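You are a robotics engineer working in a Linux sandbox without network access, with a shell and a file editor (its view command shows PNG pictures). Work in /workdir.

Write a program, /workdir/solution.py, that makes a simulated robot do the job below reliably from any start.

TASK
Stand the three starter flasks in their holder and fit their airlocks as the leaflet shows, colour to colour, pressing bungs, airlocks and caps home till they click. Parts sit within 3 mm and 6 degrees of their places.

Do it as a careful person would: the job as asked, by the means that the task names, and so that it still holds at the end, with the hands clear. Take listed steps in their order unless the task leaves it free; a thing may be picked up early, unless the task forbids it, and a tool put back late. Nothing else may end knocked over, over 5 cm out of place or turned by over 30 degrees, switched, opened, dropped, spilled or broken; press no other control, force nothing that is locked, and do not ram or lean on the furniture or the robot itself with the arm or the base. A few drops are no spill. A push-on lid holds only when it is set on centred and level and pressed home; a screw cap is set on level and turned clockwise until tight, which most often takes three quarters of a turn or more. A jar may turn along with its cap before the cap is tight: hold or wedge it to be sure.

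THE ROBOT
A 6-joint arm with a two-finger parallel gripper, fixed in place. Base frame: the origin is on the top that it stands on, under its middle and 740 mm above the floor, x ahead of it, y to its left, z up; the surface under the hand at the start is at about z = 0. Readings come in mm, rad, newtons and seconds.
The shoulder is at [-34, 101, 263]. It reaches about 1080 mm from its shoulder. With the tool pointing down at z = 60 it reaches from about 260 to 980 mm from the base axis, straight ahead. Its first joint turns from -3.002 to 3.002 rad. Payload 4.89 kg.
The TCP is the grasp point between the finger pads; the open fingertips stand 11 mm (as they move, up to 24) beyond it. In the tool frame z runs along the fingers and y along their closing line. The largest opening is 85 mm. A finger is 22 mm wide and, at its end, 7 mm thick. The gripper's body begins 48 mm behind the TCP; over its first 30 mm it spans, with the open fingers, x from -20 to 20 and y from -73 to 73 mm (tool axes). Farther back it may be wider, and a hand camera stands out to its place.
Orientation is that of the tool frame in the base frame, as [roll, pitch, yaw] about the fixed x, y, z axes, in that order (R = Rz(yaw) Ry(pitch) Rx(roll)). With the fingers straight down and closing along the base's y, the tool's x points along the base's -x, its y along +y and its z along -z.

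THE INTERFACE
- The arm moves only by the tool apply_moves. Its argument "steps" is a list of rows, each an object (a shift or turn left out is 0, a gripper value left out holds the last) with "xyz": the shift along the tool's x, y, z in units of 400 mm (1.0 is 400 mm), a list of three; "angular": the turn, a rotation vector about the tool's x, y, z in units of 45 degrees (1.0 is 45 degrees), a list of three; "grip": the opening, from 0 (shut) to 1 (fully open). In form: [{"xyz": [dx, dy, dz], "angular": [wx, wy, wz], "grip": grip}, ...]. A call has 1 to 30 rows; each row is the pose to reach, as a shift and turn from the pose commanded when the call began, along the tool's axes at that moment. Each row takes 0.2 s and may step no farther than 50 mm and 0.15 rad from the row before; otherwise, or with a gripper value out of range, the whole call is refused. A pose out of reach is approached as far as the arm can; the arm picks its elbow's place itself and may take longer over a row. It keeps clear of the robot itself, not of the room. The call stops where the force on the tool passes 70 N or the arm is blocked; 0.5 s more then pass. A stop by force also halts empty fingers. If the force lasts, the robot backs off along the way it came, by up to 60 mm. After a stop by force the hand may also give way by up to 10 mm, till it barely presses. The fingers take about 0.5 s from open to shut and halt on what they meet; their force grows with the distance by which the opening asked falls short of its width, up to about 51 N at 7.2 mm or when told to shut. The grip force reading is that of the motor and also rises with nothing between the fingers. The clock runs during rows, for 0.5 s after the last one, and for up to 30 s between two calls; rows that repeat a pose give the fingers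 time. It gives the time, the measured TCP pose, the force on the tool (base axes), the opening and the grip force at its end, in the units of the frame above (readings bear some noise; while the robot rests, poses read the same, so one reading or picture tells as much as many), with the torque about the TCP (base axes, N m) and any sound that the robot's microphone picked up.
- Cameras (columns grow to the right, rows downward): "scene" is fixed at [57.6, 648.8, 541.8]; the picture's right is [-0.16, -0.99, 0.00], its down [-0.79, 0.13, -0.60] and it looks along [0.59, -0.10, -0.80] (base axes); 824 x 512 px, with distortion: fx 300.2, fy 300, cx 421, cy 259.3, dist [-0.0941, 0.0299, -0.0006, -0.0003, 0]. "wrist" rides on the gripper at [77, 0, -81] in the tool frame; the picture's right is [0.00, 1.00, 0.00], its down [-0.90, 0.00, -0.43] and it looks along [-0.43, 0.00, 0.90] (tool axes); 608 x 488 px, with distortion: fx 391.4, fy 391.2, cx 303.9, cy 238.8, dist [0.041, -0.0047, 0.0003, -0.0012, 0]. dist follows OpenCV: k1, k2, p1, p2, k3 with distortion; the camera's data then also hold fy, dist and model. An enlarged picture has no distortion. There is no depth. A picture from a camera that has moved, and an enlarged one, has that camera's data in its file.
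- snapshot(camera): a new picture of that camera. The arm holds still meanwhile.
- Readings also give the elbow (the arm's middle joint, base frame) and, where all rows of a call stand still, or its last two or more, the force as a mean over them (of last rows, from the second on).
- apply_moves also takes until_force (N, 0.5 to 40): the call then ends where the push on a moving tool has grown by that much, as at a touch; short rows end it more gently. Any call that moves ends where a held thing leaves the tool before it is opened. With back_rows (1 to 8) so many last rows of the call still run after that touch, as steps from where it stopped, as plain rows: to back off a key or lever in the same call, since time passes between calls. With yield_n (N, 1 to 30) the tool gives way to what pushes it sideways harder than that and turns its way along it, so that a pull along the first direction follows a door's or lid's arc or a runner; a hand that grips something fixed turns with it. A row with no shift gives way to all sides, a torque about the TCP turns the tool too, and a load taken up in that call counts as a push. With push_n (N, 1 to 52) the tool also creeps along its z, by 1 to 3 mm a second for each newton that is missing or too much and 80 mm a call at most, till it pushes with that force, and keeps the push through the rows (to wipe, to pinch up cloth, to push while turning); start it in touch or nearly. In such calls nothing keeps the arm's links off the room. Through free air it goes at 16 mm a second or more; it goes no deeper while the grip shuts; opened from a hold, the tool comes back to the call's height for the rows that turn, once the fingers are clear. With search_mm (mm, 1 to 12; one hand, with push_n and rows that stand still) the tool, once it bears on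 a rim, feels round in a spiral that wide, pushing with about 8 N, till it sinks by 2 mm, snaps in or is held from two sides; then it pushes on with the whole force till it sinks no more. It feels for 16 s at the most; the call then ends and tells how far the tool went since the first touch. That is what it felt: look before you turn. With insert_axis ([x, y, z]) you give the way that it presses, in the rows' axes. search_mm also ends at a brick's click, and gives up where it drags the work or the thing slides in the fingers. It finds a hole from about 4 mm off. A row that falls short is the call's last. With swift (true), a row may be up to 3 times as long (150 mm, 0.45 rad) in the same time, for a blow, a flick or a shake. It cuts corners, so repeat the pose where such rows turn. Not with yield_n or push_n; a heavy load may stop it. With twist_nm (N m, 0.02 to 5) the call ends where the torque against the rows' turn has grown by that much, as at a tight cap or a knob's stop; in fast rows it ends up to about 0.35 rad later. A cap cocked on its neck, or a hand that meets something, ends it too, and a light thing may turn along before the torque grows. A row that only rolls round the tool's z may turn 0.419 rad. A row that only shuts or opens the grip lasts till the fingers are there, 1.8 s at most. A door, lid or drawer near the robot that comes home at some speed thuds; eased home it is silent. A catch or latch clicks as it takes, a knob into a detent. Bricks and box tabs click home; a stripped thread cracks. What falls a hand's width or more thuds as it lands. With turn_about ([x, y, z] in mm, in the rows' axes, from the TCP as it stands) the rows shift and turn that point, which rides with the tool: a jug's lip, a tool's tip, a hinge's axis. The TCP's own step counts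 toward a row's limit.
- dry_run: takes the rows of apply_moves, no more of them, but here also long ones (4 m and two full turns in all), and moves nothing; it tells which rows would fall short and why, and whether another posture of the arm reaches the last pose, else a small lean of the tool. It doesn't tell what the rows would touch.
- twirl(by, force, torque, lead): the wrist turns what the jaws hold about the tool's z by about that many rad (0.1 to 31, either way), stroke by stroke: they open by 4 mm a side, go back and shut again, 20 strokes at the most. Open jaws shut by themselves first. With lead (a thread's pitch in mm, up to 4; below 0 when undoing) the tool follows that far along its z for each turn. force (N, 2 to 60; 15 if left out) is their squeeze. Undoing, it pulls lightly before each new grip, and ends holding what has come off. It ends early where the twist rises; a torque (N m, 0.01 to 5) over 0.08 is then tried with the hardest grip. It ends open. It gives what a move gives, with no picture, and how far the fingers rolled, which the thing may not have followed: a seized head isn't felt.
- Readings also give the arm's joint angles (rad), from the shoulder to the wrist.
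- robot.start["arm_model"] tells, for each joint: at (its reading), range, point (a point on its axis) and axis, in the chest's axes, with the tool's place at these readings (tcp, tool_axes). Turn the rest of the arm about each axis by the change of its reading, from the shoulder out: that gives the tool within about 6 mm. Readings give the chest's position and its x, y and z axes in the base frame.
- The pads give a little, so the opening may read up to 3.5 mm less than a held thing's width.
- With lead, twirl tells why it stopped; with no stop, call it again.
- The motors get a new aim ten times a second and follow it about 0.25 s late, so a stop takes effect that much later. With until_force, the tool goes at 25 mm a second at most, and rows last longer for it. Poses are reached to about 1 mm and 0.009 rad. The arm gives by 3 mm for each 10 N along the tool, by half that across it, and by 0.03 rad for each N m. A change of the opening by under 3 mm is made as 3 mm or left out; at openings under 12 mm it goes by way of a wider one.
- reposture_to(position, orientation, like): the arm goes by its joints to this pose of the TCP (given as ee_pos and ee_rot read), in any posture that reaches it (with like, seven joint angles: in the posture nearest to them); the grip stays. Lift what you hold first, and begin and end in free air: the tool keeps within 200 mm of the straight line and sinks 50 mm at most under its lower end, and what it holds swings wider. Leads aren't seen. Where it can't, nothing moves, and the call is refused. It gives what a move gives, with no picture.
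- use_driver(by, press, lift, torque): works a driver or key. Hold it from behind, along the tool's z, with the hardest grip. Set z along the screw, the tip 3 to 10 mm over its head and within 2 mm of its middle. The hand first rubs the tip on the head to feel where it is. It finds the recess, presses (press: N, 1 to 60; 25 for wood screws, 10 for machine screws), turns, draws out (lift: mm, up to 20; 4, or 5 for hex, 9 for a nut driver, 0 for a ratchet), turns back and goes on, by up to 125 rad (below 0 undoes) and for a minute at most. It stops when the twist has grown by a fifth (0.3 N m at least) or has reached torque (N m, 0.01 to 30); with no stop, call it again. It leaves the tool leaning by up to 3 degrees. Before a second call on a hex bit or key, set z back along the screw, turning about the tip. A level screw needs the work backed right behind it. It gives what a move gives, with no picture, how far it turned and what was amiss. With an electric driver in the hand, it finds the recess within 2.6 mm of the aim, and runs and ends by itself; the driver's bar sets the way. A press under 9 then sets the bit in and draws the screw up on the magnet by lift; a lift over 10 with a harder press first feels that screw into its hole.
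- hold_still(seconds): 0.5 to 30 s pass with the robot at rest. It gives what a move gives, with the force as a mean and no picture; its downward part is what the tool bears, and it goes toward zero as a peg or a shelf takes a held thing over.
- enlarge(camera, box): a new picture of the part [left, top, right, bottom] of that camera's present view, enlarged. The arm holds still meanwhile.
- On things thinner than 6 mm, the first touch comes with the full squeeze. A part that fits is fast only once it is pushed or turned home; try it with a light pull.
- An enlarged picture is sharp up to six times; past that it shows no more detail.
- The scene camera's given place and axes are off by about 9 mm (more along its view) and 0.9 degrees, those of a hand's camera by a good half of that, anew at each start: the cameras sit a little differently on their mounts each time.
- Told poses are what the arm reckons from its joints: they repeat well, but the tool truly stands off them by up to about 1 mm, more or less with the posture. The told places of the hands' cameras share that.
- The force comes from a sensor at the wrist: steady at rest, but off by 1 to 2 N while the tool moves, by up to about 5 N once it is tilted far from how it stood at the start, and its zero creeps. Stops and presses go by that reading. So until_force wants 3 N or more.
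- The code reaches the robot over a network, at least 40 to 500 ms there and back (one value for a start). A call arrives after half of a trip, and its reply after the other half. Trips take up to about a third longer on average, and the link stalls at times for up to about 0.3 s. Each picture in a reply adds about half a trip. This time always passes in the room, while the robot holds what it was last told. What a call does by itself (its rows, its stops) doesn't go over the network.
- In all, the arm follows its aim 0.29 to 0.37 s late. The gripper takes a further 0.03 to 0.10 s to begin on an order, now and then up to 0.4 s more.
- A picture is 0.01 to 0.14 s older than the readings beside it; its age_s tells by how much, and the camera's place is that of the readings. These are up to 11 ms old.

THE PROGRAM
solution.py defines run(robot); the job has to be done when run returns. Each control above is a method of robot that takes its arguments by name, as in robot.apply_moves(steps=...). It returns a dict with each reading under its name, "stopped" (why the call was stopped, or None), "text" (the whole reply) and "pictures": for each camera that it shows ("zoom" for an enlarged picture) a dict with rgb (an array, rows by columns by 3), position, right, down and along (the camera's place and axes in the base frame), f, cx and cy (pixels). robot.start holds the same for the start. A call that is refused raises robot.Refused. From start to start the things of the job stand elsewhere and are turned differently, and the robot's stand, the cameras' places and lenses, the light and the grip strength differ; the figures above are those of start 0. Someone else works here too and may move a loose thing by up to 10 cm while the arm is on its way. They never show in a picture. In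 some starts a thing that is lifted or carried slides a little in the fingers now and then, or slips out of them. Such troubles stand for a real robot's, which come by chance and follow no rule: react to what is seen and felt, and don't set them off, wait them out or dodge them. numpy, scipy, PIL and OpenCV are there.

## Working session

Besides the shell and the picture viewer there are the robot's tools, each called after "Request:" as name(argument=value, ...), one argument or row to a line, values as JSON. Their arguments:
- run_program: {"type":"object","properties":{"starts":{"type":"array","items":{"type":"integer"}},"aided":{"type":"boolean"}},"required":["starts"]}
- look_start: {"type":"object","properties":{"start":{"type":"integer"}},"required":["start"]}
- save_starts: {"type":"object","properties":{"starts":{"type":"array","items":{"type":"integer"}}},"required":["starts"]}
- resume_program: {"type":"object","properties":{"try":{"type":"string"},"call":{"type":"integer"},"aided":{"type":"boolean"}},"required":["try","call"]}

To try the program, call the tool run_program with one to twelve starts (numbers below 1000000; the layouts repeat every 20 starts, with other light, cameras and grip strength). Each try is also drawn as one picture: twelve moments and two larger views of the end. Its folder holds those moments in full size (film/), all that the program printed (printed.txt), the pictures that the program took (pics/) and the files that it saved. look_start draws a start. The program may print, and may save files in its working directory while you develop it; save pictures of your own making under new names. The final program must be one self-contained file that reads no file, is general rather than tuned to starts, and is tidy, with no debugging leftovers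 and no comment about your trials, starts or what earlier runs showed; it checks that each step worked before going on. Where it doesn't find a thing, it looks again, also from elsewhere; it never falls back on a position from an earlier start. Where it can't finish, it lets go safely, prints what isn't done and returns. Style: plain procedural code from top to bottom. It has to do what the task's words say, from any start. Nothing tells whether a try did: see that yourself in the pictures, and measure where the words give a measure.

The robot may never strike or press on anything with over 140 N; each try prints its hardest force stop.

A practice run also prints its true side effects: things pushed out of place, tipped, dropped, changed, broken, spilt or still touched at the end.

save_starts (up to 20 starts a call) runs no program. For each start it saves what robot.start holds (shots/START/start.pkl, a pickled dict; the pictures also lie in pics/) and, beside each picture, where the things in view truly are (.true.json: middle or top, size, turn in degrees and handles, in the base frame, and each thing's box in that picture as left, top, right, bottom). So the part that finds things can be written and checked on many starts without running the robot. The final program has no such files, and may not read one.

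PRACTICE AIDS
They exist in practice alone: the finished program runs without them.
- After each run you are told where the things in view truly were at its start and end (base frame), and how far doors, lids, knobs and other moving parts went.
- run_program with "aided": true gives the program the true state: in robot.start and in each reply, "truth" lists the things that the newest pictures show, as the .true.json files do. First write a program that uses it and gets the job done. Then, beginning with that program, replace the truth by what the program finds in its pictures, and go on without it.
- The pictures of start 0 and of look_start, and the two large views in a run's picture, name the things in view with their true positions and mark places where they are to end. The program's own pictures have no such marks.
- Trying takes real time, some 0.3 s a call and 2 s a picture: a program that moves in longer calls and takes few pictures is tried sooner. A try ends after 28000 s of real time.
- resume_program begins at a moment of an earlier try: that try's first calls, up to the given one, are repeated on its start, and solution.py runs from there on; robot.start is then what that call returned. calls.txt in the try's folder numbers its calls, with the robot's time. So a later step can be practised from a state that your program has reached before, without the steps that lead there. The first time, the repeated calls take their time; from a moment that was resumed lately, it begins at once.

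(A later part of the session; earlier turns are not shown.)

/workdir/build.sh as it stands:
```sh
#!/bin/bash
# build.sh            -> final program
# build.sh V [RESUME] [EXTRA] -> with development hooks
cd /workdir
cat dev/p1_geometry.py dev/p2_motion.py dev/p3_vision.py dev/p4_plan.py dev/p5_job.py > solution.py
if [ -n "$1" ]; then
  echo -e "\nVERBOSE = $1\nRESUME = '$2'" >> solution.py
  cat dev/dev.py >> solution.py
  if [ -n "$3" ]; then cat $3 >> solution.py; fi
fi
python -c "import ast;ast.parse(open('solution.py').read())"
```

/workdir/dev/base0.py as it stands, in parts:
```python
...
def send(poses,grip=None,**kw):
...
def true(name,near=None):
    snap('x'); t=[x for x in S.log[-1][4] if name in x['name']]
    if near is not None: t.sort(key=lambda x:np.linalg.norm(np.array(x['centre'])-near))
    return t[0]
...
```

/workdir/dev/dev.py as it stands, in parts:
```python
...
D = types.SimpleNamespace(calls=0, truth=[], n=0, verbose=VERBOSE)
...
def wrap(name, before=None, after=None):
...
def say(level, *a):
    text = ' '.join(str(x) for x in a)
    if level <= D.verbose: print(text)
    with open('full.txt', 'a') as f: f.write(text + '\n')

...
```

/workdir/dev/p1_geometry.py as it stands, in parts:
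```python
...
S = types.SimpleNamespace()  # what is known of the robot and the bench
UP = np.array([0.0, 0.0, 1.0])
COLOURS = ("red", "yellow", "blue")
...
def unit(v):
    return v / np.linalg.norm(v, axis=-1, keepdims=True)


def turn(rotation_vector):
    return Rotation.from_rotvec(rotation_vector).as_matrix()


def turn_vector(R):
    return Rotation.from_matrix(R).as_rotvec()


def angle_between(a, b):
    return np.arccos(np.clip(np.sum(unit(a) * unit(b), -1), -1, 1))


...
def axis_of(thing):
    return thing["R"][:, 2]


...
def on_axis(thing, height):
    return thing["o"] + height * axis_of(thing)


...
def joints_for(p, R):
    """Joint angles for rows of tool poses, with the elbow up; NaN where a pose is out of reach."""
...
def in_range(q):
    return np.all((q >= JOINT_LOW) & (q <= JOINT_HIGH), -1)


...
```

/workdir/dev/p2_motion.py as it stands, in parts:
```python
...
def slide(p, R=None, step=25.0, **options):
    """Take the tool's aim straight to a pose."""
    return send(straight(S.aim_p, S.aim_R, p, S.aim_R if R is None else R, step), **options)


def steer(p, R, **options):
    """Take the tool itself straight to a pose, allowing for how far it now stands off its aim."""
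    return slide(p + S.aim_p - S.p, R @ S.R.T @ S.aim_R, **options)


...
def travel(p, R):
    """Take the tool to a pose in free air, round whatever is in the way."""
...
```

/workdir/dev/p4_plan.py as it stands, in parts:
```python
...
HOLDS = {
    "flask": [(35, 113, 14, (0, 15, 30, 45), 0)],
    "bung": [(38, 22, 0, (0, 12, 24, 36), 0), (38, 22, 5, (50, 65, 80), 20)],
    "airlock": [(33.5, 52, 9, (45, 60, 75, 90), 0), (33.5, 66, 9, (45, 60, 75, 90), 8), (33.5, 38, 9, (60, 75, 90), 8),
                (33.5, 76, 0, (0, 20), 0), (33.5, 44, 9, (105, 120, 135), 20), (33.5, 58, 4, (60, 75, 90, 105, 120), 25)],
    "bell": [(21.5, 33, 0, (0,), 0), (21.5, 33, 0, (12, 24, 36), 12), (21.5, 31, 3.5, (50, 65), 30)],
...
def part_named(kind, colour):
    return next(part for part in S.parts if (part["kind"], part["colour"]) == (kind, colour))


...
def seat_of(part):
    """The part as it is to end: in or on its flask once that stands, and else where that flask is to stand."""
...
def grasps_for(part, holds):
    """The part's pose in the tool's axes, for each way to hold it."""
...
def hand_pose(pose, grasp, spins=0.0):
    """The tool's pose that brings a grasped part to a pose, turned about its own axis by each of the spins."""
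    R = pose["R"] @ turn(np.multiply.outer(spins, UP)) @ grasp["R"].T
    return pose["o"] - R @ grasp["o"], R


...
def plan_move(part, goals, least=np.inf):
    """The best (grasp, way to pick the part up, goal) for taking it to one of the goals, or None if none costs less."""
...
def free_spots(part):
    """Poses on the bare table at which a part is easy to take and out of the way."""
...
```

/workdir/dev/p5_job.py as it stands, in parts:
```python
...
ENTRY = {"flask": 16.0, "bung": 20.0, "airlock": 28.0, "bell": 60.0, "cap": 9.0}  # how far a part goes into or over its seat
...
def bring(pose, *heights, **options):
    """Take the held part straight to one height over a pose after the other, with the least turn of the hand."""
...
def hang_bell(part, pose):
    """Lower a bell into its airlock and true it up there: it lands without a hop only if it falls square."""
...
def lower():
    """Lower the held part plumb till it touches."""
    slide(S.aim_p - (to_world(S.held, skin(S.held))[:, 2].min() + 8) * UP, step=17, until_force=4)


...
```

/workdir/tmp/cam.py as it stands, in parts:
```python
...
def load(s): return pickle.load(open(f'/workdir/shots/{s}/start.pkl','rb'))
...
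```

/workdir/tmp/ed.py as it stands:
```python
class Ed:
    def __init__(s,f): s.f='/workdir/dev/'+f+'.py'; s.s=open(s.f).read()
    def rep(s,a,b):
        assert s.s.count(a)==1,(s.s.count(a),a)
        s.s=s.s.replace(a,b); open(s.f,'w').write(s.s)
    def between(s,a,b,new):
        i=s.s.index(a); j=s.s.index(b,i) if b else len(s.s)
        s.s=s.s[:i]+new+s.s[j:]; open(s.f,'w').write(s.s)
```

```bash
cd /workdir; python - <<'E'
import pickle,numpy as np
np.set_printoptions(precision=2,suppress=True,linewidth=200)
res=pickle.load(open('runs/079_start1027/drop.pkl','rb'))
d=np.vstack([np.c_[np.array(v),np.full(len(v),k)] for k,v in res.items()])
r=np.nan_to_num(np.linalg.norm(d[:,:2],axis=1),nan=9); t=np.degrees(np.linalg.norm(d[:,2:4],axis=1))
for lo,hi in ((0,.05),(.05,.1),(.1,.15),(.15,.25),(.25,2)):
    m=(t>=lo)&(t<hi); print(lo,hi,m.sum(),(r[m]>2).sum())
print(np.c_[r,np.degrees(d[:,2:7]),d[:,7]][r>2])
E
grep -E '^[0-9]+ [0-9] \[' runs/079_start1027/full.txt | awk '{printf "%s", ($0 ~ /\] 90/ ? "X" : ".")}'; echo; grep -n -i 'reach' runs/079_start1027/full.txt runs/079_start1027/calls.txt | head; grep -B8 -A3 'lost\|SEARCH' runs/079_start1027/full.txt | grep -c .
```

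```text
0 0.05 34 5
0.05 0.1 41 5
0.1 0.15 14 3
0.15 0.25 10 3
0.25 2 20 8
[[ 9.    0.21 -0.23 -0.21  0.23  7.    0.  ]
 [ 9.   -0.09  0.4  -0.32  0.    7.    0.  ]
 [ 2.9   0.09  0.29  0.38  0.11  7.    0.  ]
 [ 9.   -0.09  0.12 -0.09 -0.11  7.    0.  ]
 [ 9.   -0.21 -0.11  0.26  0.    7.    0.  ]
 [ 9.    0.09 -0.    0.09 -0.    2.    0.  ]
 [ 9.   -0.03  0.17  0.09 -0.29  7.    0.  ]
 [ 9.    0.09  0.    0.09 -0.29  0.    0.  ]
 [ 9.   -0.02 -0.11 -0.02 -0.06  0.    0.  ]
 [ 2.4   0.21 -0.11  0.21 -0.11  7.    1.  ]
 [ 9.    0.26  0.    0.32 -0.23  7.    1.  ]
 [ 9.   -0.09 -0.   -0.09 -0.    1.    1.  ]
 [ 5.43  0.26 -0.11 -0.21  0.11  7.    1.  ]
 [ 2.54  0.09  0.    0.21 -0.17  6.    1.  ]
 [ 9.   -0.09  0.06 -0.09  0.    0.    1.  ]
 [ 2.22  0.03  0.29 -0.38 -0.    7.    1.  ]
 [ 9.   -0.02  0.   -0.03 -0.4   1.    1.  ]
 [ 9.   -0.32 -0.    0.21 -0.11  7.    2.  ]
 [ 2.28  0.02 -0.    0.02 -0.29  1.    2.  ]
 [ 9.    0.09  0.   -0.21 -0.    4.    2.  ]
 [ 9.    0.03  0.    0.03  0.    0.    2.  ]
 [ 7.02 -0.03 -0.   -0.03 -0.    0.    2.  ]
 [ 9.   -0.32  0.23  0.21 -0.    7.    2.  ]
 [ 2.05 -0.03  0.   -0.03  0.11  0.    2.  ]]
.....XX..XX...........X................X....XX.X.....................X...X.............X....X...X.....X...............X
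230
```

```bash
cd /workdir; head -5 runs/079_start1027/calls.txt; grep -n 'off \[0. 0. 0.\]' runs/079_start1027/full.txt | cut -c1-200 | head -20
```

```text
1 1.0 s apply_moves
2 1.2 s snapshot
3 6.5 s apply_moves
4 6.8 s snapshot
5 12.0 s apply_moves
16:    196 t360.1 n3 {'until_force': 4} p [323.6 579.9  56.9] off [0. 0. 0.] F [ 0.2 -0.2  1. ] T [0.06, 0.01, 0.02] w 22.1 h [323.7 579.9   0.3]  stopped in row 3: the force on the tool changed by as
123:    304 t493.6 n3 {'until_force': 4} p [337.9 391.6  42.7] off [0. 0. 0.] F [ 1.3 -1.9 -2.4] T [0.43, 0.47, -0.19] w 22.1 h [323.4 400.3  -0.3]  stopped in row 3: the force on the tool changed by 
124:    305 t494.8 n1  p [337.9 391.6  42.7] off [0. 0. 0.] F [ 1.2 -1.8 -3.8] T [0.41, 0.44, -0.15] w 39.7  
160:    342 t550.9 n3 {'until_force': 4} p [396.8 310.3  43.3] off [0. 0. 0.] F [ 1.5 -2.2 -3.2] T [0.53, 0.49, -0.16] w 22.1 h [384.1 320.4  -0.2]  stopped in row 3: the force on the tool changed by 
225:    408 t640.7 n3 {'until_force': 4} p [381.7 233.6  43.7] off [0. 0. 0.] F [ 1.9 -1.4  3.5] T [0.38, 0.13, -0.25] w 22.1 h [383.8 217.5   0.4]  stopped in row 3: the force on the tool changed by 
226:    409 t642.0 n1  p [381.7 233.6  43.7] off [0. 0. 0.] F [ 1.9 -1.5  2.4] T [0.36, 0.14, -0.25] w 39.7  
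262:    446 t693.8 n3 {'until_force': 4} p [400.2 214.8  43.3] off [0. 0. 0.] F [ 1.8 -1.1 -2.9] T [0.22, 0.5, -0.12] w 21.6 h [382.6 220.1  -0.5]  stopped in row 3: the force on the tool changed by a
379:    564 t846.4 n2 {'until_force': 4} p [381.8 217.9  29.4] off [0. 0. 0.] F [1.4 0.3 0.7] T [-0.02, 0.19, 0.01] w 22.1 h [402.3 229.5  10.3]  stopped in row 2: the force on the tool changed by as 
380:    565 t847.7 n1  p [381.8 217.9  29.4] off [0. 0. 0.] F [1.  0.3 0.7] T [-0.03, 0.14, 0.02] w 39.2  
396:    579 t874.7 n2 {'until_force': 4} p [322.3 417.5  30.2] off [0. 0. 0.] F [ 1.2 -0.5  0.5] T [0.07, 0.16, 0.02] w 22.1 h [336.6 435.7  10.4]  stopped in row 2: the force on the tool changed by a
413:    594 t898.4 n3 {'until_force': 4} p [356.3 329.8  43.7] off [0. 0. 0.] F [ 1.9 -1.  -2.5] T [0.43, 0.44, -0.02] w 22.1 h [342.7 340.3   0.2]  stopped in row 3: the force on the tool changed by 
563:    745 t1085.7 n25  p [315.3 267.9  94.4] off [0. 0. 0.] F [ 0.6 -1.  -0.6] T [0.17, 0.05, 0.08] w 39.7  
564:    746 t1087.0 n1  p [315.3 267.9  94.4] off [0. 0. 0.] F [ 0.2 -0.7 -0.8] T [0.14, 0.01, 0.05] w 59.5  
581:    763 t1115.5 n2 {'until_force': 4} p [324.1 579.9  58. ] off [0. 0. 0.] F [ 0.2 -0.6  1. ] T [0.1, 0.0, 0.01] w 22.1 h [324.3 579.9   0.3]  stopped in row 2: the force on the tool changed by as
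657:    840 t1218.0 n3 {'until_force': 4} p [387.  194.3  43.3] off [0. 0. 0.] F [ 2.8 -0.2  2.8] T [0.16, 0.07, -0.37] w 22.1 h [382.9 179.    0.8]  stopped in row 3: the force on the tool changed by
694:    878 t1273.5 n3 {'until_force': 4} p [383.3 194.5  43.4] off [0. 0. 0.] F [ 2.5 -0.7  3.1] T [0.22, 0.16, -0.36] w 22.1 h [383.5 178.6   0.2]  stopped in row 3: the force on the tool changed by
731:    916 t1330.3 n3 {'until_force': 4} p [399.4 177.7  43.2] off [0. 0. 0.] F [ 2.4 -0.6 -1.4] T [0.13, 0.44, -0.09] w 22.1 h [383.3 180.1  -0.6]  stopped in row 3: the force on the tool changed by
756:    942 t1362.5 n4  p [383.8 180.4  70.9] off [0. 0. 0.] F [0.9 0.  0.5] T [-0.01, 0.14, 0.03] w 21.1  
757:    943 t1364.0 n1  p [383.8 180.4  70.9] off [0. 0. 0.] F [0.8 0.  0.4] T [-0.01, 0.11, 0.02] w 85.1  
928:    1114 t1581.3 n3 {'until_force': 4} p [386.1 180.   30. ] off [0. 0. 0.] F [ 1.2 -0.4  0.4] T [0.04, 0.17, -0.02] w 22.1 h [402.2 188.4  10.5]  stopped in row 3: the force on the tool changed b
```

```bash
cd /workdir; sed -n 552,566p runs/079_start1027/full.txt | cut -c1-220; grep -n 'w 59\.\|w 60\.' runs/079_start1027/full.txt | cut -c1-60; ls runs/079_start1027/log | awk '$0>"c0700" && $0<"c0760"'
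```

```text
    734 t1065.8 n1  p [342.8 340.3  70.4] off [-0.4  0.4 -0.5] F [ 0.4  0.6 -0.5] T [-0.09, 0.02, 0.01] w 20.8  
    735 t1066.8 n1  p [342.8 340.4  70.3] off [-0.4  0.5 -0.6] F [ 0.8  0.3 -0.5] T [-0.04, 0.1, 0.02] w 20.8  
    736 t1068.1 n1  p [342.8 340.4  70.3] off [-0.4  0.5 -0.6] F [ 0.8  0.2 -0.2] T [-0.04, 0.1, 0.02] w 39.7  
    737 t1069.4 n2  p [342.4 340.1 116.9] off [-0.5 -0.1  0. ] F [ 1.1 -0.1 -0.2] T [0.02, 0.15, 0.0] w 39.7  
40 0 [3.2 4.3 0. ] 90 [-0.09, 0.12, -0.09, -0.11, 7.0]
  SEARCH bell 738
    739 t1071.7 n5  p [361.5 343.8 300.7] off [-0.7  0.7 -0.1] F [ 0.6  0.9 -1. ] T [-0.12, 0.11, 0.03] w 39.7  
    741 t1074.8 n9  p [454.  303.7 209.2] off [ 0.2  0.4 -0.1] F [ 1.2 -0.5 -2.8] T [0.19, 0.3, 0.02] w 39.7  
    743 t1078.2 n7  p [422.3 407.3 142.1] off [ 0.5  0.8 -0.1] F [ 2.   1.1 -0.7] T [-0.16, 0.21, -0.05] w 39.7  
== aside bell blue call 744 t 1078.2 cpu 26
  plan bell: lean -65 lowest 22 cost 27+36 open 39.5 away [-10.  -27.8  63.4]
    745 t1085.7 n25  p [315.3 267.9  94.4] off [0. 0. 0.] F [ 0.6 -1.  -0.6] T [0.17, 0.05, 0.08] w 39.7  
    746 t1087.0 n1  p [315.3 267.9  94.4] off [0. 0. 0.] F [ 0.2 -0.7 -0.8] T [0.14, 0.01, 0.05] w 59.5  
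    747 t1088.6 n4  p [314.8 267.5 194.9] off [-0.5 -0.4  0.5] F [ 0.2 -1.3 -1.6] T [0.28, 0.0, 0.03] w 59.5  
  SEARCH bell 747
564:    746 t1087.0 n1  p [315.3 267.9  94.4] off [0. 0. 0.]
565:    747 t1088.6 n4  p [314.8 267.5 194.9] off [-0.5 -0.4
567:    748 t1093.9 n22  p [199.3 759.2 295.6] off [ 0.4  0.
568:    750 t1096.5 n6  p [292.8 722.6 208.9] off [0.4 0.2 0
569:    752 t1099.5 n5  p [199.5 771.1 198.8] off [ 0.2 -0.1
1258:    1441 t2016.8 n1  p [325.1 193.8 117.3] off [ 0.1  0
1259:    1442 t2018.5 n4  p [325.2 193.7 217.4] off [ 0.2 -0
1261:    1443 t2022.9 n17  p [-149.8  679.7  295.4] off [-0.
1262:    1445 t2025.6 n7  p [-49.5 679.3 186.9] off [-0.2 -0
1263:    1447 t2029.2 n9  p [-140.7  719.8  196.2] off [-0.2
c0744.pkl
c0753.pkl
```

```bash
cd /workdir; cat > tmp/x_oor.py <<'E'

def experiment():
    part = part_named('bell', 'blue')
    old = S.robot.r.apply_moves
    def spy(**k):
        print('DRY', S.robot.r.dry_run(steps=k['steps'])['text'][:700])
        r = old(**k); print('REPLY', r['text'][:900]); return r
    S.robot.apply_moves = spy
    grasp, pick, goal = plan_move(part, free_spots(part))
    p, R = hand_pose(part, grasp, pick['spin'])
    print(p, p + pick['away'], joints_for(p + pick['away'], R).round(2).tolist(), R[:, 2].round(2).tolist(), joints_for(S.p, S.R).round(2).tolist())
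    try:
        S.opening = pick['opening']; travel(p + pick['away'], R)
    except Trouble as t: print(t)
    print(S.p, S.joints)
    del S.robot.apply_moves
    # convergence of corrections
    slide(np.r_[S.p[:2], 250])
    rng = np.random.default_rng(1)
    for gain in (1, 0.7, 0.45):
        ns = []
        for k in range(24):
            if k % 6 == 0:
                b = part_named('airlock', COLOURS[k // 6 % 3]); g = grasps_for(part, HOLDS['bell'][:1])[0]
                spins = np.arange(24) * np.pi / 12
                P, RR = hand_pose(dict(b, o=on_axis(b, 130)), g, spins); q = joints_for(P, RR)
                i = np.nanargmin(np.where(in_range(q), abs(q[:, 5] - (k / 12 - 0.7)), np.nan))
                travel(P[i] + 30 * UP, RR[i])
            tp, tR = P[i] + rng.normal(size=3), turn(rng.normal(size=3) * 0.003) @ RR[i]
            slide(tp + 30 * UP + rng.normal(size=3) * 5, turn(rng.normal(size=3) * 0.02) @ tR)
            steer(tp + 11 * UP, tR); steer(tp, tR)
            n = 0
            while n < 10 and (np.linalg.norm(turn_vector(S.R @ tR.T)[:2]) > 0.002 or np.linalg.norm((S.p - tp)[:2]) > 0.7):
                slide(S.aim_p + gain * (tp - S.p), turn(gain * turn_vector(tR @ S.R.T)) @ S.aim_R); n += 1
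            ns.append(n)
        print(gain, sorted(ns))
E
./build.sh 0 /workdir/runs/079_start1027/log/c0744.pkl tmp/x_oor.py; echo ok
```

```text
ok
```

Request:
resume_program(
  try="079_start1027",
  call=744,
  aided=true,
)

```text
start 1027: the program ran to its end; ended at 2005 s after 837 calls; force stops 0; side effects: none; picture: runs/080_start1027/film.png
truly, at the start (base frame, mm): red taped flask middle [281.0, 426.0, 70.0], turned 117.0 degrees; white airlock bell middle [317.0, 689.0, 21.0], turned -64.0 degrees; yellow taped flask middle [107.0, 292.0, 70.0], turned 91.0 degrees; white airlock bell middle [211.0, 817.0, 21.0], turned -80.0 degrees; blue taped flask middle [-5.0, 458.0, 70.0], turned 36.0 degrees; white airlock bell middle [-199.0, 721.0, 21.0], turned 72.0 degrees; red bung middle [230.0, 573.0, 17.0], turned -34.0 degrees; red banded airlock middle [292.0, 773.0, 17.0], turned 173.0 degrees; red dust cap middle [-3.0, 696.0, 6.0], turned 165.0 degrees; yellow bung middle [25.0, 980.0, 16.0], turned -142.0 degrees; yellow banded airlock middle [-118.0, 904.0, 17.0], turned 152.0 degrees; yellow dust cap middle [109.0, 761.0, 6.0], turned -109.0 degrees; blue bung middle [95.0, 886.0, 16.0], turned 71.0 degrees; blue banded airlock middle [18.0, 599.0, 17.0], turned -93.0 degrees; blue dust cap middle [116.0, 964.0, 6.0], turned -55.0 degrees; airlock leaflet middle [-182.0, 436.0, 133.0], turned 90.0 degrees
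truly, at the end (base frame, mm): red taped flask middle [143.0, 432.0, 76.0], turned 129.0 degrees; white airlock bell middle [332.0, 315.0, 11.0], turned 160.0 degrees; yellow taped flask middle [142.0, 544.0, 78.0], turned 172.0 degrees; white airlock bell middle [211.0, 817.0, 21.0], turned -80.0 degrees; blue taped flask middle [144.0, 648.0, 76.0], turned 30.0 degrees; white airlock bell middle [-199.0, 721.0, 21.0], turned 72.0 degrees; red bung middle [143.0, 432.0, 142.0], turned -4.0 degrees; red banded airlock middle [143.0, 432.0, 177.0], turned -36.0 degrees; red dust cap middle [-3.0, 696.0, 6.0], turned 165.0 degrees; yellow bung middle [139.0, 548.0, 144.0], turned -78.0 degrees; yellow banded airlock middle [137.0, 550.0, 179.0], turned 9.0 degrees; yellow dust cap middle [109.0, 761.0, 6.0], turned -109.0 degrees; blue bung middle [144.0, 648.0, 142.0], turned 67.0 degrees; blue banded airlock middle [144.0, 648.0, 177.0], turned 163.0 degrees; blue dust cap middle [116.0, 964.0, 6.0], turned -55.0 degrees; airlock leaflet middle [-182.0, 436.0, 133.0], turned 90.0 degrees
[325.8 295.5  26.9] [315.8 267.7  90.4] [0.16, 0.23, 2.78, 3.24, 1.19, -1.02] [0.14, 0.4, -0.91] [0.62, 0.71, 1.38, 1.37, 1.62, 2.07]
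DRY would fall short: row 25 (row 25: the arm would meet the robot's body; short by 4.0 mm and 0.0 rad; no clear posture reaches the last pose from here; it does with the tool turned by [-0.227, -0.087, -0.07] rad about the base axes)
REPLY time: 1086.0
ee_pos: [315.6, 267.6, 94.3]
ee_rot: [3.14, 0.438, -1.913]
wrist_force: [0.8, -0.7, -0.1]
torque: [0.12, 0.09, 0.08]
grip_width: 39.7
grip_force: 0.0
joint angles: [0.159, 0.206, 0.0, 2.779, 3.204, 1.189, -1.028]
elbow: [144.8, 21.1, 679.0]
out of reach, approached as far as the arm can: row 25 (row 25: the arm would meet the robot's body; short by 4.0 mm and 0.0 rad)
joints allow a turn about the tool's z of: [4.014, -1.92]
chest position: [0.2, -0.1, 263.1]
chest axes: [[1.0, 0.0, 0.0], [0.0, 1.0, 0.0], [0.0, 0.0, 1.0]]
the arm was stopped on its way (out of reach)
[315.6 267.6  94.3] [ 0.2  0.2  2.8  3.2  1.2 -1. ]
1 [0, 0, 1, 6, 10, 10, 10, 10, 10, 10, 10, 10, 10, 10, 10, 10, 10, 10, 10, 10, 10, 10, 10, 10]
0.7 [0, 0, 0, 2, 3, 4, 5, 5, 10, 10, 10, 10, 10, 10, 10, 10, 10, 10, 10, 10, 10, 10, 10, 10]
0.45 [0, 1, 9, 10, 10, 10, 10, 10, 10, 10, 10, 10, 10, 10, 10, 10, 10, 10, 10, 10, 10, 10, 10, 10]
```

```bash
cd /workdir; cat > tmp/x_ramp.py <<'E'

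def experiment():
    part = part_named('bell', 'blue')
    b = part_named('airlock', 'blue'); g = grasps_for(part, HOLDS['bell'][:1])[0]
    spins = np.arange(24) * np.pi / 12
    P, RR = hand_pose(dict(b, o=on_axis(b, 130)), g, spins); q = joints_for(P, RR)
    i = np.nanargmin(np.where(in_range(q), abs(q[:, 5]), np.nan))
    travel(P[i] + 30 * UP, RR[i]); slide(P[i], RR[i])
    q0 = S.joints.copy()
    for ax in (0, 1):
        for k in list(range(0, 14)) + list(range(14, -1, -1)):
            slide(P[i], turn(0.001 * k * RR[i][:, ax]) @ RR[i])
            print(ax, k, (1000 * turn_vector(RR[i].T @ S.R)).round(1), (S.p - P[i]) @ RR[i], (1000 * (S.joints - q0)).round().astype(int), (1000 * (joints_for(S.aim_p, S.aim_R) - q[i])).round(1))
E
./build.sh 0 /workdir/runs/074_start1027/log/c0180.pkl tmp/x_ramp.py; echo ok
```

```text
ok
```

Request:
resume_program(
  try="074_start1027",
  call=180,
  aided=true,
)

```text
start 1027: the program ran to its end; ended at 404 s after 60 calls; force stops 0; side effects: none; picture: runs/081_start1027/film.png
truly, at the start (base frame, mm): red taped flask middle [281.0, 426.0, 70.0], turned 117.0 degrees; white airlock bell middle [317.0, 689.0, 21.0], turned -64.0 degrees; yellow taped flask middle [107.0, 292.0, 70.0], turned 91.0 degrees; white airlock bell middle [211.0, 817.0, 21.0], turned -80.0 degrees; blue taped flask middle [-5.0, 458.0, 70.0], turned 36.0 degrees; white airlock bell middle [-199.0, 721.0, 21.0], turned 72.0 degrees; red bung middle [230.0, 573.0, 17.0], turned -34.0 degrees; red banded airlock middle [292.0, 773.0, 17.0], turned 173.0 degrees; red dust cap middle [-3.0, 696.0, 6.0], turned 165.0 degrees; yellow bung middle [25.0, 980.0, 16.0], turned -142.0 degrees; yellow banded airlock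 middle [-118.0, 904.0, 17.0], turned 152.0 degrees; yellow dust cap middle [109.0, 761.0, 6.0], turned -109.0 degrees; blue bung middle [95.0, 886.0, 16.0], turned 71.0 degrees; blue banded airlock middle [18.0, 599.0, 17.0], turned -93.0 degrees; blue dust cap middle [116.0, 964.0, 6.0], turned -55.0 degrees; airlock leaflet middle [-182.0, 436.0, 133.0], turned 90.0 degrees
truly, at the end (base frame, mm): red taped flask middle [143.0, 432.0, 76.0], turned 129.0 degrees; white airlock bell middle [317.0, 689.0, 21.0], turned -64.0 degrees; yellow taped flask middle [142.0, 544.0, 78.0], turned 172.0 degrees; white airlock bell middle [211.0, 817.0, 21.0], turned -80.0 degrees; blue taped flask middle [144.0, 648.0, 76.0], turned 30.0 degrees; red bung middle [143.0, 432.0, 142.0], turned -4.0 degrees; red banded airlock middle [143.0, 432.0, 177.0], turned -36.0 degrees; red dust cap middle [-3.0, 696.0, 6.0], turned 165.0 degrees; yellow bung middle [139.0, 548.0, 144.0], turned -78.0 degrees; yellow banded airlock middle [137.0, 550.0, 179.0], turned 9.0 degrees; yellow dust cap middle [109.0, 761.0, 6.0], turned -109.0 degrees; blue bung middle [144.0, 648.0, 142.0], turned 67.0 degrees; blue banded airlock middle [144.0, 648.0, 177.0], turned 163.0 degrees; blue dust cap middle [116.0, 964.0, 6.0], turned -55.0 degrees; airlock stand middle [-22.0, 845.0, 18.0], turned 90.0 degrees; airlock leaflet middle [-182.0, 436.0, 133.0], turned 90.0 degrees
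-4.1 -0.5 -1.2] [ 0.4  0.1 -0.8] [2 0 0 0 2 2] [ 0.1  1.5 -2.9 -4.4  0.2  0.1]
1 4 [-4.1 -0.5 -1.2] [ 0.4  0.1 -0.8] [2 0 0 0 2 2] [ 0.1  2.  -3.9 -5.9  0.3  0.1]
1 5 [-4.1 -0.5 -1.2] [ 0.3 -0.  -0.8] [2 0 0 0 2 2] [ 0.1  2.5 -4.9 -7.4  0.4  0.1]
1 6 [-4.1 -0.5 -1.2] [ 0.4  0.1 -0.8] [2 0 0 0 2 2] [ 0.2  3.  -5.9 -8.8  0.4  0.2]
1 7 [-4.1 -0.5 -1.2] [ 0.3 -0.  -0.8] [2 0 0 0 2 2] [  0.2   3.5  -6.9 -10.3   0.5   0.2]
1 8 [-4.1  9.5 -1.2] [-0.1 -0.  -0.9] [  2   5 -12 -14   2   2] [  0.2   4.1  -7.9 -11.8   0.6   0.2]
1 9 [-4.1  8.5 -1.2] [-0.1 -0.  -1. ] [  2   5 -10 -14   2   2] [  0.3   4.6  -8.8 -13.2   0.7   0.2]
1 10 [-4.1  8.5 -1.2] [-0.1 -0.  -1. ] [  2   5 -10 -14   2   2] [  0.3   5.1  -9.8 -14.7   0.7   0.3]
1 11 [-4.1  8.5 -1.2] [-0.1 -0.  -1. ] [  2   5 -10 -14   2   2] [  0.3   5.6 -10.8 -16.2   0.8   0.3]
1 12 [-4.1  8.5 -1.2] [-0.1 -0.  -1. ] [  2   5 -10 -14   2   2] [  0.3   6.1 -11.8 -17.7   0.9   0.3]
1 13 [-4.1  8.5 -1.2] [-0.1 -0.  -1. ] [  2   5 -10 -14   2   2] [  0.4   6.6 -12.8 -19.1   1.    0.3]
1 14 [-4.1  8.5 -1.2] [-0.1 -0.  -1. ] [  2   5 -10 -14   2   2] [  0.4   7.1 -13.8 -20.6   1.    0.4]
1 13 [-4.1  8.5 -1.2] [-0.1 -0.  -1. ] [  2   5 -10 -14   2   2] [  0.4   6.6 -12.8 -19.1   1.    0.3]
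1 12 [-4.1  8.5 -1.2] [-0.1 -0.  -1. ] [  2   5 -10 -14   2   2] [  0.3   6.1 -11.8 -17.7   0.9   0.3]
1 11 [-4.1  8.5 -1.2] [-0.1 -0.  -1. ] [  2   5 -10 -14   2   2] [  0.3   5.6 -10.8 -16.2   0.8   0.3]
1 10 [-4.1  8.5 -1.2] [-0.1 -0.  -1. ] [  2   5 -10 -14   2   2] [  0.3   5.1  -9.8 -14.7   0.7   0.3]
1 9 [-4.1  8.5 -1.2] [-0.1 -0.  -1. ] [  2   5 -10 -14   2   2] [  0.3   4.6  -8.8 -13.2   0.7   0.2]
1 8 [-4.1  8.5 -1.2] [-0.1 -0.  -1. ] [  2   5 -10 -14   2   2] [  0.2   4.1  -7.9 -11.8   0.6   0.2]
1 7 [-4.1  8.5 -1.2] [-0.1 -0.  -1. ] [  2   5 -10 -14   2   2] [  0.2   3.5  -6.9 -10.3   0.5   0.2]
1 6 [-4.1  8.5 -1.2] [-0.1 -0.  -1. ] [  2   5 -10 -14   2   2] [ 0.2  3.  -5.9 -8.8  0.4  0.2]
1 5 [-4.1  8.5 -1.2] [-0.1 -0.  -1. ] [  2   5 -10 -14   2   2] [ 0.1  2.5 -4.9 -7.4  0.4  0.1]
1 4 [-4.1  8.5 -1.2] [-0.1 -0.  -1. ] [  2   5 -10 -14   2   2] [ 0.1  2.  -3.9 -5.9  0.3  0.1]
1 3 [-4.1  8.5 -1.2] [-0.1 -0.  -1. ] [  2   5 -10 -14   2   2] [ 0.1  1.5 -2.9 -4.4  0.2  0.1]
1 2 [-4.1  8.5 -1.2] [-0.1 -0.  -1. ] [  2   5 -10 -14   2   2] [ 0.1  1.  -2.  -2.9  0.1  0.1]
1 1 [-4.1 -0.5 -1.2] [ 0.5  0.  -0.6] [2 0 0 0 2 2] [ 0.   0.5 -1.  -1.5  0.1  0. ]
1 0 [-4.1 -0.5 -1.2] [ 0.5  0.  -0.6] [2 0 0 0 2 2] [ 0. -0. -0. -0.  0.  0.]
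```

```bash
cd /workdir; cat > tmp/x_ramp.py <<'E'

def experiment():
    part = part_named('bell', 'blue')
    rng = np.random.default_rng(1)
    g = grasps_for(part, HOLDS['bell'][:1])[0]
    spins = np.arange(24) * np.pi / 12
    for gain, opts in ((1, {}), (0.5, {}), (1, dict(until_force=4))):
        E = []
        for k in range(12):
            if k % 3 == 0:
                b = part_named('airlock', COLOURS[k // 3 % 3])
                P, RR = hand_pose(dict(b, o=on_axis(b, 130)), g, spins); q = joints_for(P, RR)
                i = np.nanargmin(np.where(in_range(q), abs(q[:, 5] - (k / 6 - 0.7)), np.nan))
                travel(P[i] + 30 * UP, RR[i])
            tp, tR = P[i] + rng.normal(size=3), turn(rng.normal(size=3) * 0.003) @ RR[i]
            slide(tp + 30 * UP + rng.normal(size=3) * 5, turn(rng.normal(size=3) * 0.02) @ tR)
            steer(tp, tR, until_force=4)
            e = []
            for n in range(7):
                e.append((1000 * np.linalg.norm(turn_vector(S.R @ tR.T)[:2]), np.linalg.norm((S.p - tp)[:2]), abs(S.p - tp)[2]))
                p, R = S.aim_p + gain * (tp - S.p), turn(gain * turn_vector(tR @ S.R.T)) @ S.aim_R
                send([(p + 5 * UP, R), (p + 5 * UP, R), (p, R)], **opts)
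            E.append(e)
        E = np.array(E)
        print(gain, opts, 'rms tilt', np.sqrt((E[..., 0] ** 2).mean(0)), 'rms off', np.sqrt((E[..., 1] ** 2).mean(0)), 'z max', E[..., 2].max())
        for a, b in ((2, 0.7), (2.5, 0.8), (1.5, 1)):
            ok = (E[..., 0] < a) & (E[..., 1] < b); print('  ', a, b, sorted(int(np.argmax(np.r_[o, True])) for o in ok))
E
./build.sh 0 /workdir/runs/074_start1027/log/c0180.pkl tmp/x_ramp.py; echo ok
```

```text
ok
```

Request:
resume_program(
  try="074_start1027",
  call=180,
)

```text
start 1027: the program ran to its end; ended at 853 s after 336 calls; force stops 0; side effects: none; picture: runs/082_start1027/film.png
truly, at the start (base frame, mm): red taped flask middle [281.0, 426.0, 70.0], turned 117.0 degrees; white airlock bell middle [317.0, 689.0, 21.0], turned -64.0 degrees; yellow taped flask middle [107.0, 292.0, 70.0], turned 91.0 degrees; white airlock bell middle [211.0, 817.0, 21.0], turned -80.0 degrees; blue taped flask middle [-5.0, 458.0, 70.0], turned 36.0 degrees; white airlock bell middle [-199.0, 721.0, 21.0], turned 72.0 degrees; red bung middle [230.0, 573.0, 17.0], turned -34.0 degrees; red banded airlock middle [292.0, 773.0, 17.0], turned 173.0 degrees; red dust cap middle [-3.0, 696.0, 6.0], turned 165.0 degrees; yellow bung middle [25.0, 980.0, 16.0], turned -142.0 degrees; yellow banded airlock middle [-118.0, 904.0, 17.0], turned 152.0 degrees; yellow dust cap middle [109.0, 761.0, 6.0], turned -109.0 degrees; blue bung middle [95.0, 886.0, 16.0], turned 71.0 degrees; blue banded airlock middle [18.0, 599.0, 17.0], turned -93.0 degrees; blue dust cap middle [116.0, 964.0, 6.0], turned -55.0 degrees; airlock leaflet middle [-182.0, 436.0, 133.0], turned 90.0 degrees
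truly, at the end (base frame, mm): red taped flask middle [143.0, 432.0, 76.0], turned 129.0 degrees; white airlock bell middle [317.0, 689.0, 21.0], turned -64.0 degrees; yellow taped flask middle [142.0, 544.0, 78.0], turned 172.0 degrees; white airlock bell middle [211.0, 817.0, 21.0], turned -80.0 degrees; blue taped flask middle [144.0, 648.0, 76.0], turned 30.0 degrees; white airlock bell middle [-199.0, 721.0, 21.0], turned 72.0 degrees; red bung middle [143.0, 432.0, 142.0], turned -4.0 degrees; red banded airlock middle [143.0, 432.0, 177.0], turned -36.0 degrees; red dust cap middle [-3.0, 696.0, 6.0], turned 165.0 degrees; yellow bung middle [139.0, 548.0, 144.0], turned -78.0 degrees; yellow banded airlock middle [137.0, 550.0, 179.0], turned 9.0 degrees; yellow dust cap middle [109.0, 761.0, 6.0], turned -109.0 degrees; blue bung middle [144.0, 648.0, 142.0], turned 67.0 degrees; blue banded airlock middle [144.0, 648.0, 177.0], turned 163.0 degrees; blue dust cap middle [116.0, 964.0, 6.0], turned -55.0 degrees; airlock leaflet middle [-182.0, 436.0, 133.0], turned 90.0 degrees
1 {} rms tilt [4.8 5.  5.2 4.8 4.9 4.3 4.1] rms off [0.5 0.7 0.7 0.5 0.6 0.6 0.5] z max 0.7973660609353033
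   2 0.7 [0, 0, 0, 7, 7, 7, 7, 7, 7, 7, 7, 7]
   2.5 0.8 [0, 0, 0, 0, 7, 7, 7, 7, 7, 7, 7, 7]
   1.5 1 [0, 0, 7, 7, 7, 7, 7, 7, 7, 7, 7, 7]
0.5 {} rms tilt [5.3 4.2 4.8 4.7 4.4 4.6 4.4] rms off [0.6 0.5 0.4 0.4 0.5 0.6 0.5] z max 0.708903253333176
   2 0.7 [0, 4, 7, 7, 7, 7, 7, 7, 7, 7, 7, 7]
   2.5 0.8 [0, 1, 4, 7, 7, 7, 7, 7, 7, 7, 7, 7]
   1.5 1 [6, 7, 7, 7, 7, 7, 7, 7, 7, 7, 7, 7]
1 {'until_force': 4} rms tilt [5.2 5.1 5.3 4.8 5.8 6.1 5.3] rms off [0.5 0.5 0.5 0.7 0.7 0.5 0.5] z max 1.0442801799947006
   2 0.7 [0, 1, 7, 7, 7, 7, 7, 7, 7, 7, 7, 7]
   2.5 0.8 [0, 1, 7, 7, 7, 7, 7, 7, 7, 7, 7, 7]
   1.5 1 [0, 7, 7, 7, 7, 7, 7, 7, 7, 7, 7, 7]
```

```bash
cd /workdir; python - <<'E'
s=open('tmp/x_ramp.py').read()
s=s.replace("for gain, opts in ((1, {}), (0.5, {}), (1, dict(until_force=4))):","for gain, opts in ((1, (4, 0.06, 2)), (0.5, (4, 0.06, 2)), (0, (4, 0.06, 2)), (0.5, (4, 0.06, 1))):")
s=s.replace("send([(p + 5 * UP, R), (p + 5 * UP, R), (p, R)], **opts)","send([(p + opts[0] * UP, turn(opts[1] * UP) @ R)] + [(p, R)] * opts[2])")
s=s.replace("for n in range(7)","for n in range(6)")
open('tmp/x_ramp.py','w').write(s)
E
./build.sh 0 /workdir/runs/074_start1027/log/c0180.pkl tmp/x_ramp.py; echo ok
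```

```text
ok
```

Request:
resume_program(
  try="074_start1027",
  call=180,
)

```text
start 1027: the program ran to its end; ended at 940 s after 400 calls; force stops 0; side effects: none; picture: runs/083_start1027/film.png
truly, at the start (base frame, mm): red taped flask middle [281.0, 426.0, 70.0], turned 117.0 degrees; white airlock bell middle [317.0, 689.0, 21.0], turned -64.0 degrees; yellow taped flask middle [107.0, 292.0, 70.0], turned 91.0 degrees; white airlock bell middle [211.0, 817.0, 21.0], turned -80.0 degrees; blue taped flask middle [-5.0, 458.0, 70.0], turned 36.0 degrees; white airlock bell middle [-199.0, 721.0, 21.0], turned 72.0 degrees; red bung middle [230.0, 573.0, 17.0], turned -34.0 degrees; red banded airlock middle [292.0, 773.0, 17.0], turned 173.0 degrees; red dust cap middle [-3.0, 696.0, 6.0], turned 165.0 degrees; yellow bung middle [25.0, 980.0, 16.0], turned -142.0 degrees; yellow banded airlock middle [-118.0, 904.0, 17.0], turned 152.0 degrees; yellow dust cap middle [109.0, 761.0, 6.0], turned -109.0 degrees; blue bung middle [95.0, 886.0, 16.0], turned 71.0 degrees; blue banded airlock middle [18.0, 599.0, 17.0], turned -93.0 degrees; blue dust cap middle [116.0, 964.0, 6.0], turned -55.0 degrees; airlock leaflet middle [-182.0, 436.0, 133.0], turned 90.0 degrees
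truly, at the end (base frame, mm): red taped flask middle [143.0, 432.0, 76.0], turned 129.0 degrees; white airlock bell middle [317.0, 689.0, 21.0], turned -64.0 degrees; yellow taped flask middle [142.0, 544.0, 78.0], turned 172.0 degrees; white airlock bell middle [211.0, 817.0, 21.0], turned -80.0 degrees; blue taped flask middle [144.0, 648.0, 76.0], turned 30.0 degrees; white airlock bell middle [-199.0, 721.0, 21.0], turned 72.0 degrees; red bung middle [143.0, 432.0, 142.0], turned -4.0 degrees; red banded airlock middle [143.0, 432.0, 177.0], turned -36.0 degrees; red dust cap middle [-3.0, 696.0, 6.0], turned 165.0 degrees; yellow bung middle [139.0, 548.0, 144.0], turned -78.0 degrees; yellow banded airlock middle [137.0, 550.0, 179.0], turned 9.0 degrees; yellow dust cap middle [109.0, 761.0, 6.0], turned -109.0 degrees; blue bung middle [144.0, 648.0, 142.0], turned 67.0 degrees; blue banded airlock middle [144.0, 648.0, 177.0], turned 163.0 degrees; blue dust cap middle [116.0, 964.0, 6.0], turned -55.0 degrees; airlock leaflet middle [-182.0, 436.0, 133.0], turned 90.0 degrees
1 (4, 0.06, 2) rms tilt [6.1 5.2 4.9 4.4 4.1 3.9] rms off [0.8 0.5 0.6 0.5 0.5 0.5] z max 0.9703575208739608
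   2 0.7 [0, 1, 1, 4, 6, 6, 6, 6, 6, 6, 6, 6]
   2.5 0.8 [0, 0, 0, 1, 2, 4, 6, 6, 6, 6, 6, 6]
   1.5 1 [0, 0, 5, 6, 6, 6, 6, 6, 6, 6, 6, 6]
0.5 (4, 0.06, 2) rms tilt [4.8 3.9 3.5 5.  4.  3.9] rms off [0.6 0.5 0.3 0.3 0.5 0.4] z max 0.8942482318422549
   2 0.7 [0, 2, 5, 5, 5, 6, 6, 6, 6, 6, 6, 6]
   2.5 0.8 [0, 2, 4, 5, 5, 6, 6, 6, 6, 6, 6, 6]
   1.5 1 [0, 5, 6, 6, 6, 6, 6, 6, 6, 6, 6, 6]
0 (4, 0.06, 2) rms tilt [5.8 5.1 4.5 4.5 4.5 3.9] rms off [0.5 0.5 0.5 0.5 0.6 0.6] z max 0.9470460301284334
   2 0.7 [0, 0, 2, 6, 6, 6, 6, 6, 6, 6, 6, 6]
   2.5 0.8 [0, 0, 0, 3, 5, 6, 6, 6, 6, 6, 6, 6]
   1.5 1 [0, 2, 5, 6, 6, 6, 6, 6, 6, 6, 6, 6]
0.5 (4, 0.06, 1) rms tilt [4.5 4.3 3.3 3.3 3.5 3.1] rms off [0.5 0.4 0.4 0.3 0.3 0.4] z max 0.8156277622400125
   2 0.7 [1, 1, 1, 3, 3, 3, 4, 4, 5, 5, 6, 6]
   2.5 0.8 [0, 1, 1, 1, 2, 3, 3, 3, 5, 5, 6, 6]
   1.5 1 [1, 1, 1, 3, 4, 6, 6, 6, 6, 6, 6, 6]
```

```bash
cd /workdir; cat > tmp/x_ramp.py <<'E'

def experiment():
    part = part_named('bell', 'blue')
    rng = np.random.default_rng(1)
    g = grasps_for(part, HOLDS['bell'][:1])[0]
    spins = np.arange(24) * np.pi / 12
    b = part_named('airlock', 'yellow')
    P, RR = hand_pose(dict(b, o=on_axis(b, 130)), g, spins); q = joints_for(P, RR)
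    i = np.nanargmin(np.where(in_range(q), abs(q[:, 5]), np.nan))
    tp, tR = P[i], RR[i]
    travel(tp + 30 * UP, tR); slide(tp)
    show = lambda R: tuple((1000 * turn_vector(S.R @ R.T)).round().astype(int).tolist())
    out = []
    for k in range(14):
        send([(tp + 4 * UP, turn(0.03 * unit(rng.normal(size=3))) @ tR), (tp, tR)]); out.append(show(tR))
    print('tilt excursion', *out)
    out = []
    for k in range(14):
        R = turn(rng.normal(size=3) * 0.005) @ tR
        send([(tp + 4 * UP, turn((0.025, 0.025, 0.025)) @ R), (tp, R)]); out.append((show(tR), show(R)))
    print('scattered aims', *out)
    out = []
    for k in range(14):
        R = turn(0.03 * k * tR[:, 2]) @ tR
        send([(tp, R)]); out.append(show(R))
    print('spins', *out)
    out = []
    for k in range(14):
        send([(tp + rng.normal(size=3) * 3, R)]); out.append(show(R))
    print('shifts', *out)
E
./build.sh 0 /workdir/runs/074_start1027/log/c0180.pkl tmp/x_ramp.py; echo ok
```

```text
ok
```

Request:
resume_program(
  try="074_start1027",
  call=180,
)

```text
start 1027: the program ran to its end; ended at 407 s after 58 calls; force stops 0; side effects: none; picture: runs/084_start1027/film.png
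truly, at the start (base frame, mm): red taped flask middle [281.0, 426.0, 70.0], turned 117.0 degrees; white airlock bell middle [317.0, 689.0, 21.0], turned -64.0 degrees; yellow taped flask middle [107.0, 292.0, 70.0], turned 91.0 degrees; white airlock bell middle [211.0, 817.0, 21.0], turned -80.0 degrees; blue taped flask middle [-5.0, 458.0, 70.0], turned 36.0 degrees; white airlock bell middle [-199.0, 721.0, 21.0], turned 72.0 degrees; red bung middle [230.0, 573.0, 17.0], turned -34.0 degrees; red banded airlock middle [292.0, 773.0, 17.0], turned 173.0 degrees; red dust cap middle [-3.0, 696.0, 6.0], turned 165.0 degrees; yellow bung middle [25.0, 980.0, 16.0], turned -142.0 degrees; yellow banded airlock middle [-118.0, 904.0, 17.0], turned 152.0 degrees; yellow dust cap middle [109.0, 761.0, 6.0], turned -109.0 degrees; blue bung middle [95.0, 886.0, 16.0], turned 71.0 degrees; blue banded airlock middle [18.0, 599.0, 17.0], turned -93.0 degrees; blue dust cap middle [116.0, 964.0, 6.0], turned -55.0 degrees; airlock leaflet middle [-182.0, 436.0, 133.0], turned 90.0 degrees
truly, at the end (base frame, mm): red taped flask middle [143.0, 432.0, 76.0], turned 129.0 degrees; white airlock bell middle [317.0, 689.0, 21.0], turned -64.0 degrees; yellow taped flask middle [142.0, 544.0, 78.0], turned 172.0 degrees; white airlock bell middle [211.0, 817.0, 21.0], turned -80.0 degrees; blue taped flask middle [144.0, 648.0, 76.0], turned 30.0 degrees; white airlock bell middle [-199.0, 721.0, 21.0], turned 72.0 degrees; red bung middle [143.0, 432.0, 142.0], turned -4.0 degrees; red banded airlock middle [143.0, 432.0, 177.0], turned -36.0 degrees; red dust cap middle [-3.0, 696.0, 6.0], turned 165.0 degrees; yellow bung middle [139.0, 548.0, 144.0], turned -78.0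 degrees; yellow banded airlock middle [137.0, 550.0, 179.0], turned 9.0 degrees; yellow dust cap middle [109.0, 761.0, 6.0], turned -109.0 degrees; blue bung middle [144.0, 648.0, 142.0], turned 67.0 degrees; blue banded airlock middle [144.0, 648.0, 177.0], turned 163.0 degrees; blue dust cap middle [116.0, 964.0, 6.0], turned -55.0 degrees; airlock leaflet middle [-182.0, 436.0, 133.0], turned 90.0 degrees
tilt excursion (4, 9, 4) (-3, 3, 4) (-3, 3, -1) (1, 7, 2) (1, 7, 2) (1, 4, 2) (3, 5, 2) (3, 6, 4) (0, 2, 4) (0, 7, 2) (4, 3, -2) (6, 2, 6) (-1, 1, -3) (0, 3, -1)
scattered aims ((3, -5, 6), (4, 0, 7)) ((3, 5, 0), (2, 5, 2)) ((6, 8, 2), (3, 4, 0)) ((5, 4, -1), (9, 1, 1)) ((7, -5, 9), (3, 1, 5)) ((5, -4, -3), (6, 2, -1)) ((1, 5, 1), (1, 4, 6)) ((0, 2, -3), (6, 1, -1)) ((4, 2, -5), (3, -1, 3)) ((5, 13, -2), (4, 7, 0)) ((-6, 7, 2), (-2, 3, 1)) ((8, 3, -5), (3, 5, 2)) ((5, -1, 9), (6, 1, 5)) ((3, -8, -3), (2, 1, 3))
spins (-2, 0, -3) (5, 5, -1) (4, 7, 3) (8, 2, 3) (7, 4, 2) (5, 6, 6) (4, 5, -1) (3, 7, 3) (6, 3, 1) (5, 5, 4) (4, 6, 4) (2, 9, 1) (6, 2, 3) (5, 4, 0)
shifts (5, 4, 0) (5, 4, 0) (5, 4, 0) (4, 4, 0) (5, 4, 0) (5, 4, 0) (5, 4, 0) (5, 4, 0) (5, 4, 0) (5, 4, 0) (5, 4, 0) (5, 4, 0) (4, 4, 0) (4, 4, 0)
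```

```bash
cd /workdir; python - <<'E'
import sys
sys.path.insert(0,'/workdir/tmp')
from ed import Ed
e=Ed('p5_job')
e.between('def hang_bell(','def lower():','''def hang_bell(part, pose):
    """Lower a bell into its airlock and true it up there: it lands without a hop only if it falls square.

    The hand turns in coarse steps, so it is rocked a little till it comes to rest true."""
    if not (bring(seat_of(part), ENTRY["bell"] + 4, 40, until_force=4) and bring(pose, 3, until_force=4)):
        return
    for attempt in range(30):
        error = np.cross(axis_of(part), axis_of(pose))
        if np.linalg.norm(error) < 0.0012 + 0.0001 * attempt:
            break
        R = turn(error / (1.5 + attempt / 2)) @ S.aim_R
        send([(S.aim_p, turn(0.03 * unit(S.random.normal(size=3))) @ R), (S.aim_p, R)])
    slide(S.aim_p + pose["o"] - part["o"], until_force=4)


''')
e=Ed('p1_geometry')
e.rep("JOINT_HIGH = np.array([2.9, 1.9, 2.8, 4.7, 2.79, 2.98])","JOINT_HIGH = np.array([2.9, 1.9, 2.73, 4.7, 2.79, 2.98])")
E
cat >> dev/dev.py <<'E'

def on_hang(out, part, pose):
    say(1, '  hung', D.calls - D.hang, 'calls, tilt mrad', round(1000 * angle_between(axis_of(part), axis_of(pose)), 1), 'off', part['o'] - pose['o'])
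wrap('hang_bell', before=lambda *a: setattr(D, 'hang', D.calls), after=on_hang)
E
./build.sh 1 /workdir/runs/074_start1027/log/c0180.pkl; echo ok
```

```text
ok
```

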